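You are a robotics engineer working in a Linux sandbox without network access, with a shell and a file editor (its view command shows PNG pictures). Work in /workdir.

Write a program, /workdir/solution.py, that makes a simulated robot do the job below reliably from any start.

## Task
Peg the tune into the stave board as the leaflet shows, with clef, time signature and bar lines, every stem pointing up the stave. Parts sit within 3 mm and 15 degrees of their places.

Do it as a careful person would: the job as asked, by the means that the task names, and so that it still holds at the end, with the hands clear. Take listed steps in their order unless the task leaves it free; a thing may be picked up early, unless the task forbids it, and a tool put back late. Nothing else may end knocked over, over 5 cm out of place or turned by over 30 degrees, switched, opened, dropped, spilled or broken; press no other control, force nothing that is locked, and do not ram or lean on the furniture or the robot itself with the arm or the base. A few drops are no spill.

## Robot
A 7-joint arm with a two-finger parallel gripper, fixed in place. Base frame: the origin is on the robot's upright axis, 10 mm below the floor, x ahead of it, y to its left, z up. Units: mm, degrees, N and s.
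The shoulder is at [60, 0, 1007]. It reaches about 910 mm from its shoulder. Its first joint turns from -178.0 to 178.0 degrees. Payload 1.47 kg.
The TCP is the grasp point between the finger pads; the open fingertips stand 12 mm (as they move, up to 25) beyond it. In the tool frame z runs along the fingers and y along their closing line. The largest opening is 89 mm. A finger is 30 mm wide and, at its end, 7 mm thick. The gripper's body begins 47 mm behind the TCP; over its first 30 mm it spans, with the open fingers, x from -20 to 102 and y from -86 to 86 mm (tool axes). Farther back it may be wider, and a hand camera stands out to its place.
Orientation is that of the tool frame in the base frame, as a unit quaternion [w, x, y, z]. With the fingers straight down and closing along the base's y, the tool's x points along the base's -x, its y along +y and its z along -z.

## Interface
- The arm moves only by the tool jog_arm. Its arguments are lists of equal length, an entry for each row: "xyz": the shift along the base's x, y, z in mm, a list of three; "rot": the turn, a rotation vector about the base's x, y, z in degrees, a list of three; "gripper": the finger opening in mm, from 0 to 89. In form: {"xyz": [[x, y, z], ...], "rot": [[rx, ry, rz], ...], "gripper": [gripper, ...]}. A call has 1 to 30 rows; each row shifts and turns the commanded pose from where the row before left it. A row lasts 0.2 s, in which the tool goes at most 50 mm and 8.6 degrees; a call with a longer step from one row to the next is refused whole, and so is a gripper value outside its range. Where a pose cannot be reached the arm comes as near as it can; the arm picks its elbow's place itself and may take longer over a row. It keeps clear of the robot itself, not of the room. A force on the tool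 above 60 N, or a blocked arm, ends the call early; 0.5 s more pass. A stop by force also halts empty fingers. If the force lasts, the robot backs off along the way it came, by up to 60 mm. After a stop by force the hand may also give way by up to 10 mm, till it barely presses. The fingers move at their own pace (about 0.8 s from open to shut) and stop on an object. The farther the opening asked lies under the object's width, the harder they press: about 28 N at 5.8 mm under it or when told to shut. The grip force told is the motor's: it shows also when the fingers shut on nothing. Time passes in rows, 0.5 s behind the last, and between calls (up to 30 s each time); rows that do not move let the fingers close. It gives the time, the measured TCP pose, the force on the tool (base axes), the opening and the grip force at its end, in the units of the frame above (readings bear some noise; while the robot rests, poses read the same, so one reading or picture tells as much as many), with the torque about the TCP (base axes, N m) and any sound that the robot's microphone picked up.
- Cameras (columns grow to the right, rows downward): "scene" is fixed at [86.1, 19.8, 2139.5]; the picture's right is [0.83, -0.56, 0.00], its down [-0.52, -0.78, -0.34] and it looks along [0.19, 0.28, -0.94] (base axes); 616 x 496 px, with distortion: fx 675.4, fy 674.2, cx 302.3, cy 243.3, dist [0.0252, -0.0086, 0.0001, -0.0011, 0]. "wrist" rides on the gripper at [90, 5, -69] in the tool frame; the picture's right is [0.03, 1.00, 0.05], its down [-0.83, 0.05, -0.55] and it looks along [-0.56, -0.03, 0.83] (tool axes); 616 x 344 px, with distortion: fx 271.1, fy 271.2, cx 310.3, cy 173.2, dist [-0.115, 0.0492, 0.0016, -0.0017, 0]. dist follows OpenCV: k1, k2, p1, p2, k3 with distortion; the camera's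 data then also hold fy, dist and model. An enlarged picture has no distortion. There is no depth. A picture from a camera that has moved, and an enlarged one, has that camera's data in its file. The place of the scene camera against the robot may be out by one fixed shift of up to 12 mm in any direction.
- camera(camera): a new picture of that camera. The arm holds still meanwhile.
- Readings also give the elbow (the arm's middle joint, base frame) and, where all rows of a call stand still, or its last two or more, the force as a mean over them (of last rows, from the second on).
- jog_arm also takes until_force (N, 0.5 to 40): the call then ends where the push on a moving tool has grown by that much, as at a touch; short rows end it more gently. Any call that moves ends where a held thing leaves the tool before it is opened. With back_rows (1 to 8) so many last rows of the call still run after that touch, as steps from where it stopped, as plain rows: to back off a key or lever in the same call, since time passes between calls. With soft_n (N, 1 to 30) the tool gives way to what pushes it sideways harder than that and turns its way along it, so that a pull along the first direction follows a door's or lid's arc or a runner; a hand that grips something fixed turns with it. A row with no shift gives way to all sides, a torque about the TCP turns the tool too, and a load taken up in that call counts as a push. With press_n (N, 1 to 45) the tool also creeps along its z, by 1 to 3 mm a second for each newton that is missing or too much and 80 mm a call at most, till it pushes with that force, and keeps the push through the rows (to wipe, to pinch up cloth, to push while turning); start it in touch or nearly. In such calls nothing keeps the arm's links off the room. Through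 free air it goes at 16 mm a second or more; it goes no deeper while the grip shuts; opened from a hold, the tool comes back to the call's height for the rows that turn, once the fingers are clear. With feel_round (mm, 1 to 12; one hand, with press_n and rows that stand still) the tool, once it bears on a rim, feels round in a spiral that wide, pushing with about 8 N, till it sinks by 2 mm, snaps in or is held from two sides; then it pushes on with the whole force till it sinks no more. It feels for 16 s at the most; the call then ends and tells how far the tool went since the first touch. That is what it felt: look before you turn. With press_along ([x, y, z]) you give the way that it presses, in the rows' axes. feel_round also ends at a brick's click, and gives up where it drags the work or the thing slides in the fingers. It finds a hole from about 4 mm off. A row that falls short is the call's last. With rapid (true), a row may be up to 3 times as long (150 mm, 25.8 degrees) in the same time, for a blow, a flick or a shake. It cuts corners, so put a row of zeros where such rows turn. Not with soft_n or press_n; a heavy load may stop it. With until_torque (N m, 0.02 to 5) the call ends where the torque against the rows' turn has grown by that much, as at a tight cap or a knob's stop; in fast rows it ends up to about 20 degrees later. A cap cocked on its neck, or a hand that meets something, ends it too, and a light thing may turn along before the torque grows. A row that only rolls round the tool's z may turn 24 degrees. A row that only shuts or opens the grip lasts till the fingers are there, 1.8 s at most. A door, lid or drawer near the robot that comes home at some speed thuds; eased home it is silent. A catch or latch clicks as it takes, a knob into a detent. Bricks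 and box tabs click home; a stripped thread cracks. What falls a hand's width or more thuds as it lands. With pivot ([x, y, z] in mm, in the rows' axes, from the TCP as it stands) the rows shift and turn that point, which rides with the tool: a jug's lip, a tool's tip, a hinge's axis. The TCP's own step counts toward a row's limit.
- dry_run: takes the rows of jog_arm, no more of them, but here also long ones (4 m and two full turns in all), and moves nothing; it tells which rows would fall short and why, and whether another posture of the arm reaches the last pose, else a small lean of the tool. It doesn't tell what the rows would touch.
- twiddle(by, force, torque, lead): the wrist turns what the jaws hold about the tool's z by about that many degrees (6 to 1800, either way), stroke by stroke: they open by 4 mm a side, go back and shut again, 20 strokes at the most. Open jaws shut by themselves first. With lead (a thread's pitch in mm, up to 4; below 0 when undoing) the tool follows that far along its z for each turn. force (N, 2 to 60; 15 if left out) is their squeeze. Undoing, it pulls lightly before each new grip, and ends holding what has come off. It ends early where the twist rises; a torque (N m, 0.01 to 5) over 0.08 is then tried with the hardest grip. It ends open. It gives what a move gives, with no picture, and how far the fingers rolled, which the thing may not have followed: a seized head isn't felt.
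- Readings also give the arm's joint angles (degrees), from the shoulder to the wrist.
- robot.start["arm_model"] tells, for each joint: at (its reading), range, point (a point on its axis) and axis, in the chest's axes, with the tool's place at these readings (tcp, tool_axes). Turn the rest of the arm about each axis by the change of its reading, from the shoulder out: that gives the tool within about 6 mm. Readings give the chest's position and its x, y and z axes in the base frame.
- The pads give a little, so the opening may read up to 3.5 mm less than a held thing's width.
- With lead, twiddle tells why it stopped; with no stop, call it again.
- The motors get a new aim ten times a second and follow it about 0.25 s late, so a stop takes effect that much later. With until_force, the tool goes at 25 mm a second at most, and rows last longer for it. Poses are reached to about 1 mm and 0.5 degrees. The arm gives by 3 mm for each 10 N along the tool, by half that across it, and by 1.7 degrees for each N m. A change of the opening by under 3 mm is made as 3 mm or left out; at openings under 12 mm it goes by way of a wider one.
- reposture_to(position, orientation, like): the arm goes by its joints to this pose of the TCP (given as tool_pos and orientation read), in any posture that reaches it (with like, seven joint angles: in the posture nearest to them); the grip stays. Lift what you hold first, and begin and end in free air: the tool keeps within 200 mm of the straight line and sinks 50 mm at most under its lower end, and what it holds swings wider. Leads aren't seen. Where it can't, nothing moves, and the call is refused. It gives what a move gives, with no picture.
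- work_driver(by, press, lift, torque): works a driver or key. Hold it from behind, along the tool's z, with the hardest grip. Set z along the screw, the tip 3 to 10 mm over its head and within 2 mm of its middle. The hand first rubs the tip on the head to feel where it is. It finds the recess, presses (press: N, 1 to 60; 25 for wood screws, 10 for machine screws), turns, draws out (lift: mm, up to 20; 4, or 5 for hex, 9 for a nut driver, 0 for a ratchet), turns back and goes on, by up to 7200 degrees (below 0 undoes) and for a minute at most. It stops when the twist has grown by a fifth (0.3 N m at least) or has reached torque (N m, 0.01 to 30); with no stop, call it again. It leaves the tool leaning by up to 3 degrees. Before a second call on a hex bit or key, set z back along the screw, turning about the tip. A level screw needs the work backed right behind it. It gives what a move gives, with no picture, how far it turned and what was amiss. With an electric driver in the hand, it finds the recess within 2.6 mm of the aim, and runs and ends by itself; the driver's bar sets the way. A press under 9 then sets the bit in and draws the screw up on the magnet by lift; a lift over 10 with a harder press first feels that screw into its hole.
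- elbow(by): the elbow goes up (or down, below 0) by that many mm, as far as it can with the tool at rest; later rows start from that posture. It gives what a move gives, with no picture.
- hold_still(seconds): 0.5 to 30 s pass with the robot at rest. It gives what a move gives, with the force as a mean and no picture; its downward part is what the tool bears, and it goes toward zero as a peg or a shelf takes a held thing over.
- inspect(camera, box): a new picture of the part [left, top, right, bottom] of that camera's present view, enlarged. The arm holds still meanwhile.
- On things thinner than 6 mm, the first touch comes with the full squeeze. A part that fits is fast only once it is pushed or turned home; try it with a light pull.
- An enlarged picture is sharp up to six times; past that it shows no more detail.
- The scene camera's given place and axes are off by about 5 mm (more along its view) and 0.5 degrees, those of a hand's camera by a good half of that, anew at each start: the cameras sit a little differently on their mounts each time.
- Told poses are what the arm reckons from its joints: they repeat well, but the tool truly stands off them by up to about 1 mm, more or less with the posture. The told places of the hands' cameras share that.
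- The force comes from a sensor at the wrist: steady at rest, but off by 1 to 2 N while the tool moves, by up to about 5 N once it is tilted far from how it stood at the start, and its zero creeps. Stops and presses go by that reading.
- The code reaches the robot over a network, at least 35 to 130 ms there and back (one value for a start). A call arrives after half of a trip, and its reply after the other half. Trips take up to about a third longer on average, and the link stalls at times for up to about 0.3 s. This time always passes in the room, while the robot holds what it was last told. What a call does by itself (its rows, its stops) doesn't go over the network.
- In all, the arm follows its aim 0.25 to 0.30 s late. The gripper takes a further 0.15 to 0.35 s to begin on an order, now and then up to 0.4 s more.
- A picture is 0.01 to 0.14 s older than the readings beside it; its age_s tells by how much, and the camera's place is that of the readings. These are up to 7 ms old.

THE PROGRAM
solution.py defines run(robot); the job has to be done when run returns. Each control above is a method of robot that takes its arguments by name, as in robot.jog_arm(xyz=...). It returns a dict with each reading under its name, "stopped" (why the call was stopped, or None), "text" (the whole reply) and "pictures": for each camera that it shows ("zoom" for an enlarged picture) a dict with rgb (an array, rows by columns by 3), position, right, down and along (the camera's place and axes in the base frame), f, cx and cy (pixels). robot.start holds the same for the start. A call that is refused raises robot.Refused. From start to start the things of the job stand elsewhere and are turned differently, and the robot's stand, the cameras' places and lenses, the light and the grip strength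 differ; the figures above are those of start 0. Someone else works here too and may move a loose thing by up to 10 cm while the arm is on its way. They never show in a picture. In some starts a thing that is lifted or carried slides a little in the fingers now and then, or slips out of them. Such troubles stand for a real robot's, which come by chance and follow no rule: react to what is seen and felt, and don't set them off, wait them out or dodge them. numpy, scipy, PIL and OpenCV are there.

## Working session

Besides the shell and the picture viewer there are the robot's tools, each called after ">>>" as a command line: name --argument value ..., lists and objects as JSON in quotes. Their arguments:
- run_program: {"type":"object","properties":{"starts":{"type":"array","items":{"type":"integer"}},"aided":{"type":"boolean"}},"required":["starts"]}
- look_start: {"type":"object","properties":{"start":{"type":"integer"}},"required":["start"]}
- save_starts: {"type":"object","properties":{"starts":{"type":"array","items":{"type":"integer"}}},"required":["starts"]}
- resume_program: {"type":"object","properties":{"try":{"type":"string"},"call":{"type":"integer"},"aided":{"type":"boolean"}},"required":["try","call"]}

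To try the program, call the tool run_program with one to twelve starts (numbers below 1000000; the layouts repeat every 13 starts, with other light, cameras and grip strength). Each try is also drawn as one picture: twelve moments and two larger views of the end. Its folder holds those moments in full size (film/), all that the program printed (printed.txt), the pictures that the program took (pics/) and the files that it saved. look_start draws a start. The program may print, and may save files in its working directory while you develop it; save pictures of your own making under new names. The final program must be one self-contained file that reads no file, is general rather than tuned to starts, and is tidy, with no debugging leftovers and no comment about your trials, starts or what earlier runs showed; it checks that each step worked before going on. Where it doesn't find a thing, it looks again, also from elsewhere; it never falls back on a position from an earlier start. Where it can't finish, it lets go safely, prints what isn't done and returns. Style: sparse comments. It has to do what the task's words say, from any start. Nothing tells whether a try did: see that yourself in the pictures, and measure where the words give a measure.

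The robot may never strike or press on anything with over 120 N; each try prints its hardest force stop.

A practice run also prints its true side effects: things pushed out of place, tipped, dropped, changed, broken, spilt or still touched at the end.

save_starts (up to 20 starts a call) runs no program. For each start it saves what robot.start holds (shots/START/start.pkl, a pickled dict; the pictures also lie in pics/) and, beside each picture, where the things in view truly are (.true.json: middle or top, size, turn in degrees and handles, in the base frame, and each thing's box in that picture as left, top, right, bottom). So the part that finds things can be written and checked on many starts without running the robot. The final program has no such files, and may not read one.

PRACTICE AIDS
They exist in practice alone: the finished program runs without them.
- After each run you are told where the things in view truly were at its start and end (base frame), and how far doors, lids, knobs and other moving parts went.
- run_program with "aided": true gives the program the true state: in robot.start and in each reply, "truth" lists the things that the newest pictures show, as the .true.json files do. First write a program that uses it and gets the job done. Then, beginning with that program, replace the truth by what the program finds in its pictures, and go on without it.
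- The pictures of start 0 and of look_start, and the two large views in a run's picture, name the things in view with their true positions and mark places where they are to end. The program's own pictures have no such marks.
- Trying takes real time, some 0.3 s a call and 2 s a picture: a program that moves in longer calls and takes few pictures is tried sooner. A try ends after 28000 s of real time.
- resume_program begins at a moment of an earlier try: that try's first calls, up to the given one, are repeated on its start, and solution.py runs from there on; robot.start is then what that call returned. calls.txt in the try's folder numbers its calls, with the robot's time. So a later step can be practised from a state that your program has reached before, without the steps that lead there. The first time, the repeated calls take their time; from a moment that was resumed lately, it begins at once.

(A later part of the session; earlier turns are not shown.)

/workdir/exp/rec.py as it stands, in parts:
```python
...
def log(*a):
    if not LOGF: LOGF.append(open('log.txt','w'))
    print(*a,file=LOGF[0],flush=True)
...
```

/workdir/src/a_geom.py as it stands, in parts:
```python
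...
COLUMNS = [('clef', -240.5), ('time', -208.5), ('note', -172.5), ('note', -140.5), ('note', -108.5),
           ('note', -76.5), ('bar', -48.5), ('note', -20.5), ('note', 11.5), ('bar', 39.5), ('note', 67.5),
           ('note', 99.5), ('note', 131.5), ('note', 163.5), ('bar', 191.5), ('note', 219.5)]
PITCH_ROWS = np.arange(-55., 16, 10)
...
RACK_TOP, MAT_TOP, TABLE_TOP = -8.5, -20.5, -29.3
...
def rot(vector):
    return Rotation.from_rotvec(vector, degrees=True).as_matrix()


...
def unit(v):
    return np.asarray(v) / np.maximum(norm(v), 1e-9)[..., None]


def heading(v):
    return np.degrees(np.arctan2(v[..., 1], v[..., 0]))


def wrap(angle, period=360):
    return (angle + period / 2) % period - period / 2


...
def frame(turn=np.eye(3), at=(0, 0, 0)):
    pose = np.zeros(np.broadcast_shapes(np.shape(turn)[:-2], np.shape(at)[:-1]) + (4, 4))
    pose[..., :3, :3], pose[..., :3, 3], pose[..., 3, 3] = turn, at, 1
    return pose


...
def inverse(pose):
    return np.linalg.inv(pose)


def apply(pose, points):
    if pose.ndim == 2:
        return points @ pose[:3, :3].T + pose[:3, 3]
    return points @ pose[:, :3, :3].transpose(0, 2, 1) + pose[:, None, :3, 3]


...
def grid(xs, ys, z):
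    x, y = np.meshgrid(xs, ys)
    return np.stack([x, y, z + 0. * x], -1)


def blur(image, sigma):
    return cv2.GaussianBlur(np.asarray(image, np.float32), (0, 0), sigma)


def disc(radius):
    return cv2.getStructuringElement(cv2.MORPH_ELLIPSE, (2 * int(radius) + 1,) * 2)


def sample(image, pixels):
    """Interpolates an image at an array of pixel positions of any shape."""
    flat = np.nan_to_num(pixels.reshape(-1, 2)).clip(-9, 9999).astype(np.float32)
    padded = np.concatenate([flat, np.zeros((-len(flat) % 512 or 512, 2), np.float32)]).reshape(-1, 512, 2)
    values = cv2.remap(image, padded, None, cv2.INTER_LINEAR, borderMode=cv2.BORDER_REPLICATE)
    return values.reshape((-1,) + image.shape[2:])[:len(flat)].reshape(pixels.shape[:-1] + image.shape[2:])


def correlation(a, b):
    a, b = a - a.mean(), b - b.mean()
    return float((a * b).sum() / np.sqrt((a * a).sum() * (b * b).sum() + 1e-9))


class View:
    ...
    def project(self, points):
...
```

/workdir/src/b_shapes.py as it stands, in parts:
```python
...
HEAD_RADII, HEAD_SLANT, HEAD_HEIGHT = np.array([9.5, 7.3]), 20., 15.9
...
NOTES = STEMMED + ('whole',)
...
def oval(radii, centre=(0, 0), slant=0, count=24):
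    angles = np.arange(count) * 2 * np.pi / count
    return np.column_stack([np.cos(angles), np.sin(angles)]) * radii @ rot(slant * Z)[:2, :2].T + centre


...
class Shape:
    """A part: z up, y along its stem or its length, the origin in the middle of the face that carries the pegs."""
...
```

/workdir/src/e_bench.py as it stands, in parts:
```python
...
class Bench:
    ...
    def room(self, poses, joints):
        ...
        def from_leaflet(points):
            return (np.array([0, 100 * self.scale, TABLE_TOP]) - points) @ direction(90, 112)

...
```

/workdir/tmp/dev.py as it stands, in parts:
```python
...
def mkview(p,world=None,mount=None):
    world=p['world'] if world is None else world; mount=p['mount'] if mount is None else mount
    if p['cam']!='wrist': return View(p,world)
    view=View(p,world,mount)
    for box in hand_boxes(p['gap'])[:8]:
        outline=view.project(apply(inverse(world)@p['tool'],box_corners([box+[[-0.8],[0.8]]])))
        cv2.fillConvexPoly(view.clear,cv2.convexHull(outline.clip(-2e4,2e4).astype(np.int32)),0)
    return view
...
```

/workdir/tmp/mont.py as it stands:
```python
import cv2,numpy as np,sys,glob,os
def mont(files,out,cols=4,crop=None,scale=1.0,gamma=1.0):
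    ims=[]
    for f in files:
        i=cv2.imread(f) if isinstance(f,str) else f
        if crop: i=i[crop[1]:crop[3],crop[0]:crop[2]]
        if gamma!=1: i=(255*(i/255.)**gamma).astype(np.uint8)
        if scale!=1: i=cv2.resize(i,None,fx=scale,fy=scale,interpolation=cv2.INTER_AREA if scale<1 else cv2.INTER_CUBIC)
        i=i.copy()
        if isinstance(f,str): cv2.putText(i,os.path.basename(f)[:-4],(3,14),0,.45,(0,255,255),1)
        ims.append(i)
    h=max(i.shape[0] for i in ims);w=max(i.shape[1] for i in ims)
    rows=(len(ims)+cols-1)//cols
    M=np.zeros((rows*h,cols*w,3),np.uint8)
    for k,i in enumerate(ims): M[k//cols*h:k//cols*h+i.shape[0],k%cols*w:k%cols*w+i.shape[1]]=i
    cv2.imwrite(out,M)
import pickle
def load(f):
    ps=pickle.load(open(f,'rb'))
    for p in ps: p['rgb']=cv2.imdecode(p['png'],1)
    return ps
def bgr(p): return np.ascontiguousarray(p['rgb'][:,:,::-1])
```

View /workdir/tmp/m1.png

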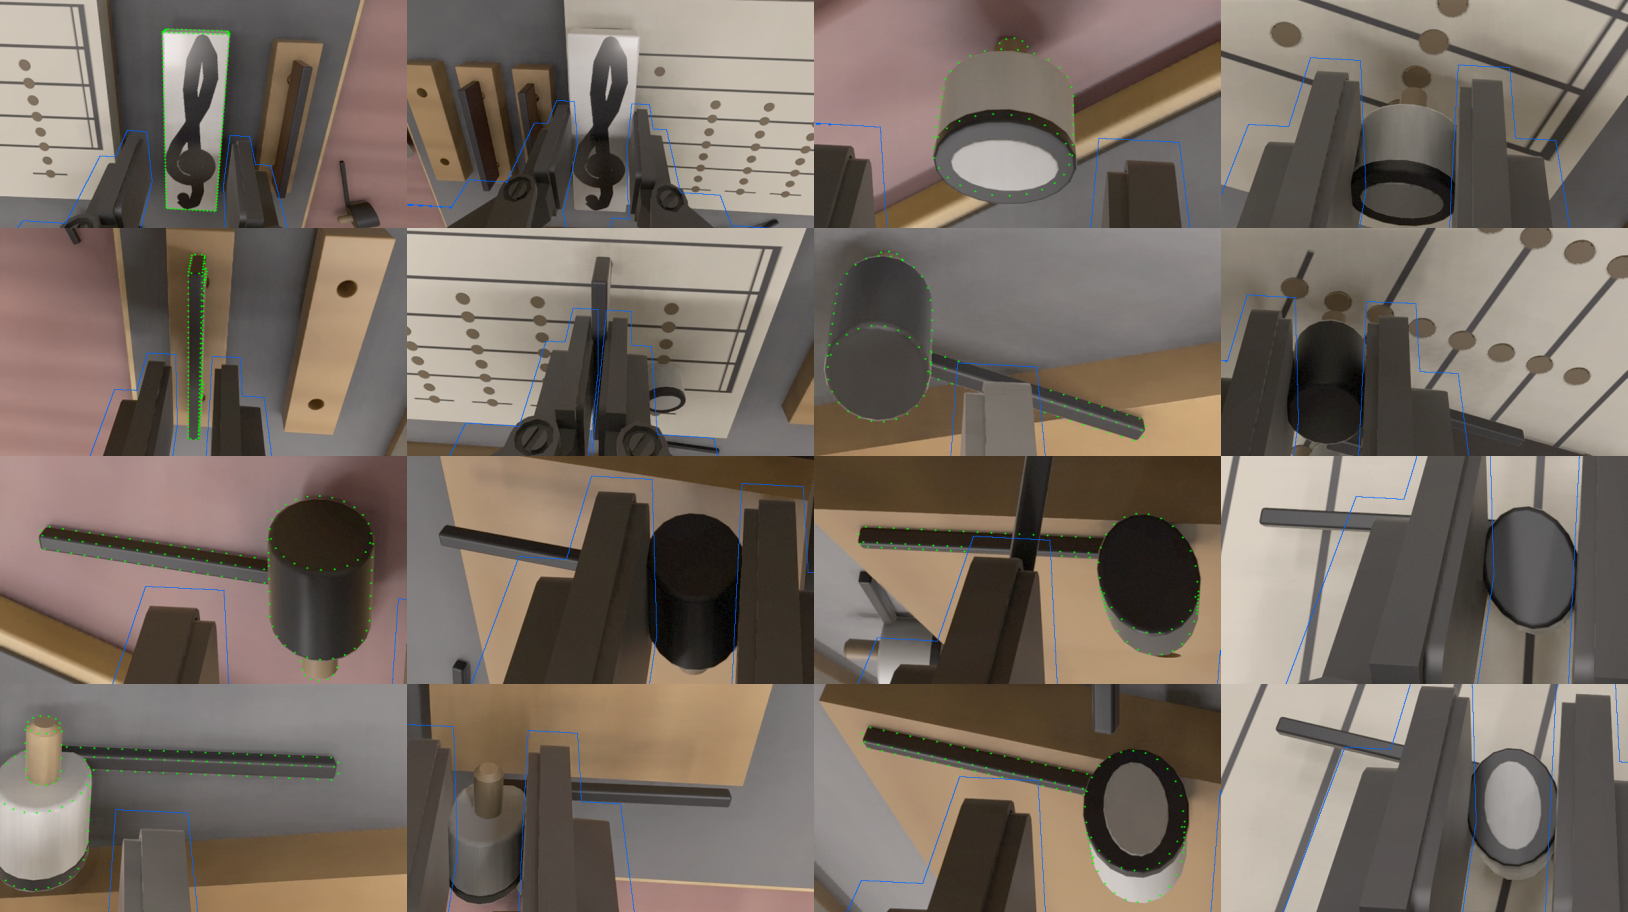

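```bash
cd /workdir && python3 - <<'E'
import pickle,numpy as np,re
np.set_printoptions(suppress=True,precision=2,linewidth=200)
C=pickle.load(open('runs/008_start0/calls.pkl','rb'))
g=lambda t,k:np.array(eval(re.search(k+r': (\[.*\])',t).group(1)))
prev=None;cum=None
for n,name,kw,t in C:
    p=g(t,'tool_pos'); q=g(t,'joint angles')
    if name=='jog_arm' and prev is not None:
        d=np.sum(kw['xyz'],0); cum=(cum if cum is not None else prev)+d
        if 66<=n<=84 or 130<=n<=143: print(n,len(kw['xyz']),'cmd',d,'got',p-prev,'err',p-prev-d,'cumerr',p-cum,'dq',q-pq)
    prev=p;pq=q
print([t for n,_,_,t in C if n==80][0])
E
```

```text
66 10 cmd [-74.94 108.24 -45.24] got [-74.5 107.9 -46.3] err [ 0.44 -0.34 -1.06] cumerr [-0.25 -1.02 10.37] dq [ 19.   16.8   2.7 -16.6 -33.3 -15.4  21.5]
68 6 cmd [  0.78   1.51 -25.88] got [ -0.1   2.1 -25.2] err [-0.88  0.59  0.68] cumerr [-1.13 -0.43 11.05] dq [-1.2  3.1  1.4 -0.3  0.8 -2.9 -0.5]
69 2 cmd [ 1.01 -0.46 -3.68] got [ 1.4 -0.5 -4.1] err [ 0.39 -0.04 -0.42] cumerr [-0.74 -0.46 10.63] dq [ 0.   0.3  0.   0.6 -0.1 -1.3  0.1]
70 2 cmd [-0.39  0.04  0.42] got [-0.4  0.1  1.2] err [-0.01  0.06  0.78] cumerr [-0.75 -0.4  11.41] dq [-0.4  0.   0.3 -0.4  0.1  0.8 -0.7]
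71 2 cmd [ 0.01 -0.06 -0.78] got [-0.1  0.  -1.4] err [-0.11  0.06 -0.62] cumerr [-0.87 -0.33 10.79] dq [ 0.4  0.  -0.2  0.5 -0.2 -0.9  0.8]
72 3 cmd [0. 0. 0.] got [ 0.5 -0.3 -0.3] err [ 0.5 -0.3 -0.3] cumerr [-0.37 -0.63 10.49] dq [ 0.1  0.  -0.1 -0.1 -0.2  0.2  0.2]
74 6 cmd [ 0.  0. 20.] got [-0.3 -0.1 20.3] err [-0.3 -0.1  0.3] cumerr [-0.67 -0.73 10.79] dq [ 1.8 -2.1 -2.1 -0.2  0.3  2.6 -0.2]
75 24 cmd [ 537.12 -178.17   14.4 ] got [ 536.4 -178.7   14.4] err [-0.72 -0.53  0.  ] cumerr [-1.39 -1.26 10.79] dq [-46.9  24.  -22.1 -34.7  26.   24.9  55.6]
76 2 cmd [ 0.72  0.53 -3.  ] got [ 0.8  1.1 -3.4] err [ 0.08  0.57 -0.4 ] cumerr [-1.31 -0.69 10.39] dq [-0.2  0.5  0.2 -0.4  0.2 -0.1  0.5]
77 2 cmd [-0.08 -0.57  0.4 ] got [ 0.  -0.1  0.1] err [ 0.08  0.47 -0.3 ] cumerr [-1.23 -0.22 10.1 ] dq [0. 0. 0. 0. 0. 0. 0.]
78 2 cmd [-0.08 -0.47  0.3 ] got [-0.7 -0.8  1.1] err [-0.62 -0.33  0.8 ] cumerr [-1.84 -0.55 10.9 ] dq [ 0.2 -0.3 -0.1  0.3 -0.1  0.   0. ]
80 11 cmd [  0.62   0.33 -15.3 ] got [ 0.2 -0.3 -5.1] err [-0.42 -0.63 10.2 ] cumerr [-2.26 -1.18 21.1 ] dq [-0.1  0.1  0.4  0.6  0.  -1.1 -0.4]
83 3 cmd [0. 0. 0.] got [0. 0. 0.] err [0. 0. 0.] cumerr [-2.16 -1.18 21.1 ] dq [0. 0. 0. 0. 0. 0. 0.]
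84 4 cmd [-0.05  0.18 30.  ] got [ 0.3 -0.2 30.5] err [ 0.35 -0.38  0.5 ] cumerr [-1.81 -1.57 21.6 ] dq [ 0.1 -2.5 -0.7 -0.9 -1.8  2.9  0.9]
130 9 cmd [ 32.92 131.54 -58.92] got [ 32.9 131.6 -59.5] err [-0.02  0.06 -0.58] cumerr [-1.98 -1.17 21.39] dq [-47.2  32.2  34.  -51.1  24.4  29.4 -42.6]
132 6 cmd [ -1.48  -2.8  -26.24] got [ -0.4  -3.  -26.5] err [ 1.08 -0.2  -0.26] cumerr [-0.9  -1.37 21.13] dq [-0.8  1.3  1.6  2.1  1.3 -3.4 -1.2]
133 2 cmd [-1.25 -0.11 -2.72] got [-1.7 -0.3 -2.1] err [-0.45 -0.19  0.62] cumerr [-1.35 -1.56 21.75] dq [ 0.4  0.2 -0.1  0.1 -0.3 -0.2  0.4]
134 2 cmd [ 0.45  0.19 -0.62] got [ 0.6  0.9 -0.8] err [ 0.15  0.71 -0.18] cumerr [-1.2  -0.85 21.57] dq [-0.2  0.2  0.1 -0.3  0.1  0.   0. ]
135 2 cmd [-0.15 -0.71  0.18] got [-0.7 -0.9  0. ] err [-0.55 -0.19 -0.18] cumerr [-1.76 -1.04 21.39] dq [ 0.2 -0.2 -0.1  0.4 -0.1 -0.1  0. ]
136 3 cmd [0. 0. 0.] got [0. 0. 0.] err [0. 0. 0.] cumerr [-1.76 -1.04 21.39] dq [ 0.   0.   0.  -0.1  0.   0.   0. ]
138 6 cmd [ 0.  0. 20.] got [ 0.5 -0.1 20.2] err [ 0.5 -0.1  0.2] cumerr [-1.26 -1.14 21.59] dq [ 1.1 -1.3 -2.  -0.4  0.3  2.3 -0.2]
139 24 cmd [ 294.51 -187.84    5.38] got [ 295.2 -187.2    5.2] err [ 0.69  0.64 -0.18] cumerr [-0.56 -0.5  21.42] dq [ -39.4   -9.4   14.9   11.5  -18.4  -18.  -145.1]
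140 2 cmd [-0.7  -0.64 -2.82] got [-0.8 -1.1 -2.2] err [-0.1  -0.46  0.62] cumerr [-0.67 -0.96 22.04] dq [-0.1  0.3  0.  -0.3 -0.2  0.5  0.1]
141 2 cmd [ 0.1   0.46 -0.62] got [-0.2  1.5 -1.1] err [-0.3   1.04 -0.48] cumerr [-0.97  0.08 21.57] dq [ 0.1 -0.1  0.1  0.5  0.2 -0.9  0. ]
142 2 cmd [ 0.3  -1.04  0.48] got [ 0.6 -1.7  1. ] err [ 0.3  -0.66  0.52] cumerr [-0.67 -0.58 22.09] dq [-0.4 -0.2  0.2  0.   0.3  0.3 -0.1]
time_s: 128.8
tool_pos: [589.7, 374.6, 793.2]
orientation: [0.003, 0.827, 0.562, -0.001]
contact_force: [-0.4, -0.3, 0.5]
wrist_torque: [0.08, -0.03, 0.0]
finger_gap: 18.4
finger_force: 22.7
joint angles: [62.1, 54.2, -40.3, 76.8, 36.0, 62.1, -51.4]
elbow: [212.0, 214.9, 1146.1]
joints allow a turn about the tool's z of: [240.0, -160.0]
chest position: [-0.1, 0.0, 1007.0]
chest axes: [[1.0, 0.0, 0.0], [0.0, 1.0, 0.0], [0.0, 0.0, 1.0]]
stopped in row 7: the force on the tool changed by as much as was asked; the commanded pose now lies on the row's line, as far along as the tool got
```

```bash
cd /workdir && cat > tmp/t_leaf0.py <<'E'
exec(open('/workdir/tmp/dev.py').read())
ims=[]
for st in (0,3,20):
    for run in ('006','007'):
        ps=[p for p in load(f'runs/{run}_start{st}/pics.pkl') if p['tag']=='leaf']
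        for p in ps[:2 if run=='006' else 1]: ims.append(bgr(p))
mont(ims,'tmp/m1.png',3,scale=.9)
for st in sorted(map(int,os.listdir('shots'))):
    f=glob.glob(f'shots/{st}/pics/*scene*.true.json')[0]; t=json.load(open(f)); t=t if isinstance(t,list) else t['things']
    b=[x for x in t if 'board' in x['name']]
    if b: print(st,[(x['name'][:2],int(wrap(x['yaw']-b[0]['yaw'])),x['tilt']) for x in t if x['name'][0]=='t'],end='; ')
E
python3 tmp/t_leaf0.py
```

```text
10 [('tr', -180, 0), ('ti', -152, 0)]; 16 [('tr', -99, 16), ('ti', 176, 90)]; 32 [('tr', -180, 0), ('ti', 43, 0)]; 
```

View /workdir/tmp/m1.png

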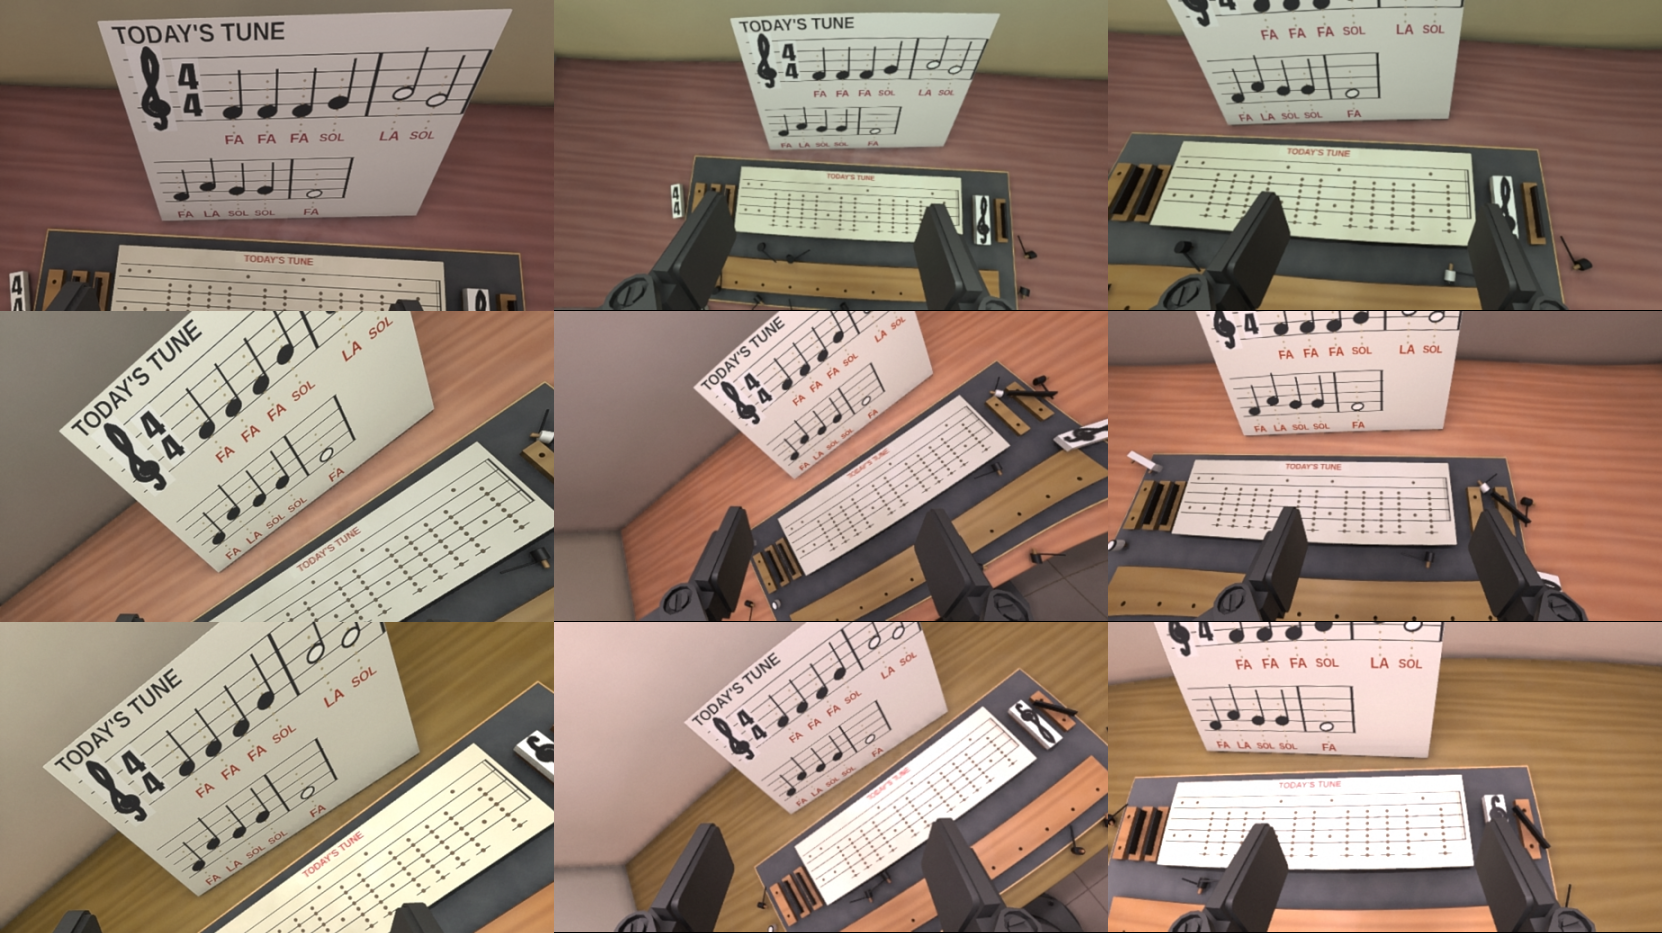

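```bash
cd /workdir && cat > tmp/t_leaf1.py <<'E'
exec(open('/workdir/tmp/dev.py').read())
ims=[]
for st in (0,3,20):
    vs=[mkview(p) for p in load(f'runs/007_start{st}/pics.pkl') if p['tag']=='leaf']+[mkview(p) for p in load(f'runs/006_start{st}/pics.pkl') if p['tag']=='leaf'][1:]
    def plane(p): return frame(rot(p[1]*Z)@rot(p[2]*X),(0,p[0],-28))
    G=grid(np.arange(-150,120,2.),np.arange(15,190,2.),0)
    def cost(p,sg):
        a=[]
        for v in vs:
            g=sample(v.grey,v.project(apply(plane(p),G))); a.append(blur(g,sg)-blur(g,sg*4))
        return -correlation(a[0],a[1])-correlation(a[0],a[2])-correlation(a[1],a[2])
    best=min((cost((y,w,l),3),y,w,l) for y in range(100,200,10) for w in (-8,-4,0,4,8) for l in (60,66,72,78,84))
    r=minimize(cost,best[1:],args=(1.5,),method='Nelder-Mead',options={'initial_simplex':np.array(best[1:])+np.vstack([np.zeros(3),np.diag([5,2,3.])])}); print(st,r.x,r.fun)
    v=vs[2]; ims.append(sample(v.rgb,v.project(apply(plane(r.x),grid(np.arange(-300,300,1.),np.arange(370,-20,-1.),0))))[...,::-1].astype(np.uint8))
mont(ims,'tmp/m1.png',3,scale=.9)
E
python3 tmp/t_leaf1.py
```

```text
0 [131.39   4.09  60.1 ] -2.9763484597206116
3 [141.05   2.17  60.04] -2.9837921857833862
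20 [124.83  -4.07  60.13] -2.960115671157837
```

View /workdir/tmp/m1.png

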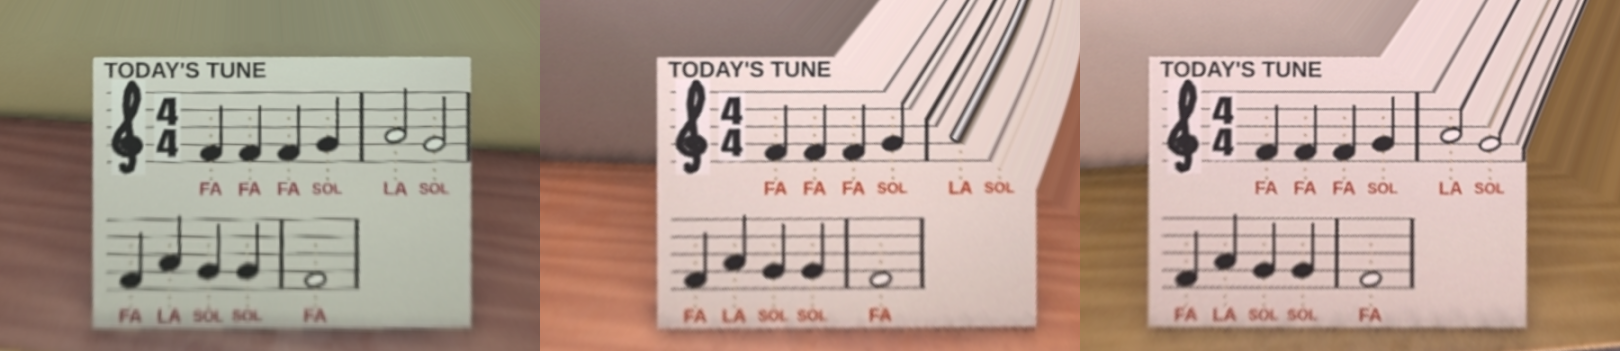

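```bash
cd /workdir && cat > src/c_leaflet.py <<'E'


# ---------------------------------------------------------------- reading the leaflet

LEAFLET_FOOT, LEAFLET_SLOPE = (0, 133, TABLE_TOP), 60
BEATS = {'quarter': 1, 'half': 2, 'whole': 4}


def leaflet_points(yaw, xs, ys):
    return apply(frame(rot(yaw * Z) @ rot(LEAFLET_SLOPE * X), LEAFLET_FOOT), grid(xs, ys, 0))


def find_staves(page):
    """How clear the two best staves of a straightened page are, their line spacing and their lowest lines' rows."""
    ridges = np.clip(np.minimum(np.roll(page, 4, 0), np.roll(page, -4, 0)) - page - 0.03, 0, 0.2)
    profile = np.sqrt(ndimage.gaussian_filter1d(ridges.mean(1), 0.8))
    rows, best = np.arange(len(profile)), (-1, 0, [])
    for spacing in np.arange(14, 25, 0.25):
        comb = np.interp(rows + np.arange(9)[:, None] * spacing / 2, rows, profile)
        scores = comb[::2].mean(0) + comb[::2].min(0) - 2 * comb[1::2].mean(0)
        first = scores.argmax()
        second = np.where(np.abs(rows - first) > 5.5 * spacing, scores, -1).argmax()
        best = max(best, (scores[first] + scores[second], spacing, sorted([first, second], reverse=True)))
    return best


def read_leaflet(view):
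    """The tune as (kind, pitch row) for each note, or None unless it fills the board's bars."""
    pages = [blur(sample(view.log[..., 0], view.project(leaflet_points(yaw, np.arange(-330, 330), np.arange(330)))),
                  0.7) for yaw in np.arange(-20, 20.1, 0.5)]
    (_, spacing, staves), page = max(((find_staves(page), page) for page in pages), key=lambda pair: pair[0])
    ink = cv2.morphologyEx(page, cv2.MORPH_BLACKHAT, disc(spacing))
    thick = cv2.morphologyEx(ink, cv2.MORPH_OPEN, disc(2))
    ring = oval(np.array([0.53, 0.37]) * spacing, slant=HEAD_SLANT)
    heads = []
    for number, lowest in enumerate(staves):
        centres = grid(np.arange(page.shape[1]), lowest + (PITCH_ROWS + 35) / 20 * spacing, 0)[..., None, :2]
        rim = np.percentile(sample(cv2.dilate(ink, disc(1)), centres + ring), 15, axis=-1)
        above = grid(np.linspace(-0.5, 0.25, 5), np.linspace(0.8, 2.4, 9), 0)[..., :2].reshape(-1, 2) * spacing
        scores = (rim - np.median(sample(ink, centres + 1.7 * ring), -1)
                  - 3 * sample(thick, centres + above).mean(-1))
        for _ in range(12):
            row, column = np.unravel_index(scores.argmax(), scores.shape)
            centre, dark = centres[row, column], rim[row, column]
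            filled = sample(ink, centre + 0.35 * ring).min() > 0.55 * dark
            beside = grid(np.linspace(0.3, 0.8, 11), np.linspace(0.7, 2.2, 12), 0)[..., :2] * spacing
            stem = np.percentile(sample(ink, centre + beside).max(1), 25) > 0.22 * dark
            heads.append((scores[row, column], number, column, 'quarter' if filled else 'half' if stem else 'whole',
                          int(row)))
            scores[:, max(column - int(1.4 * spacing), 0):column + int(1.4 * spacing)] = -1
    bars = np.cumsum([kind == 'bar' for kind, _ in COLUMNS])[[kind == 'note' for kind, _ in COLUMNS]]
    heads.sort(reverse=True)
    tune = [head[3:] for head in sorted(heads[:len(bars)], key=lambda head: head[1:3])]
    clear = heads[len(bars) - 1][0] > max(1.5 * heads[len(bars)][0], 0.15)
    return tune if clear and (np.bincount(bars, [BEATS[kind] for kind, _ in tune]) == 4).all() else None
E
sed -i 's/direction(90, 112)/direction(90, 180 - LEAFLET_SLOPE)/' src/e_bench.py
cat > tmp/t_leaf2.py <<'E'
exec(open('/workdir/tmp/dev.py').read())
src=open('src/c_leaflet.py').read().replace("    clear = heads","    print(np.array([h[0] for h in heads[:13]]))\n    clear = heads"); exec(src)
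for st in (0,3,20):
    for p in [p for p in load(f'runs/006_start{st}/pics.pkl') if p['tag']=='leaf']:
        t0=time.time(); t=read_leaflet(mkview(p)); print(st,t and ' '.join(k[0]+str(r) for k,r in t),'%.1f'%(time.time()-t0))
E
python3 tmp/t_leaf2.py
cat > tmp/t_glyph.py <<'E'
exec(open('/workdir/tmp/dev.py').read())
fits=pickle.load(open('tmp/fits.pkl','rb')); ims=[]; D={}
for run,i,kind,pose,world,s,mount,sh in fits:
    if kind not in('clef','time','half','whole'): continue
    if run not in D: D[run]=load(f'runs/{run}/pics.pkl')
    print(run,kind,heading(pose[:3,0]))
    for p in [p for p in D[run] if p['tag'][0]=='part' and p['tag'][1]==i]:
        v=mkview(p,world,mount); shp=Shape(kind,s)
        if kind in NOTES or unit(apply(inverse(pose),v.eye))[2]<.2: continue
        ims.append(sample(v.rgb,v.project(apply(pose,grid(np.arange(-20,20,.25),np.arange(60,-60,-.25),14)*s)))[...,::-1].astype(np.uint8))
mont(ims[:10],'tmp/m1.png',10)
E
python3 tmp/t_glyph.py | grep -E 'clef|time'
```

```text
[1.32 1.29 1.29 1.27 1.14 1.14 1.1  1.09 0.85 0.81 0.47 0.07 0.04]
0 q3 q3 q3 q4 h5 h4 q3 q5 q4 q4 w3 1.2
[1.13 1.11 1.1  1.08 0.92 0.86 0.82 0.82 0.49 0.47 0.28 0.09 0.05]
0 q3 q3 q3 q4 h5 h4 q3 q5 q4 q4 w3 1.5
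[1.32 1.32 1.31 1.31 1.26 1.25 1.24 1.21 0.72 0.05 0.02 0.02 0.01]
3 None 1.2
[1.16 1.14 1.13 1.12 0.9  0.85 0.84 0.83 0.34 0.24 0.03 0.02 0.01]
3 None 1.5
[1.3  1.26 1.24 1.23 1.19 1.19 1.19 1.17 1.02 0.87 0.61 0.05 0.  ]
20 q3 q3 q3 q4 h5 h4 q3 q5 q4 q4 w3 1.2
[1.11 1.09 1.07 1.05 0.92 0.91 0.88 0.82 0.64 0.56 0.37 0.03 0.02]
20 q3 q3 q3 q4 h5 h4 q3 q5 q4 q4 w3 1.5
006_start0 time 14.14654987770258
006_start0 clef 179.9911275346423
006_start3 time 163.90067452968924
006_start3 clef 79.65803290665468
006_start20 time -125.75074262831414
006_start20 clef 0.10522870481070293
```

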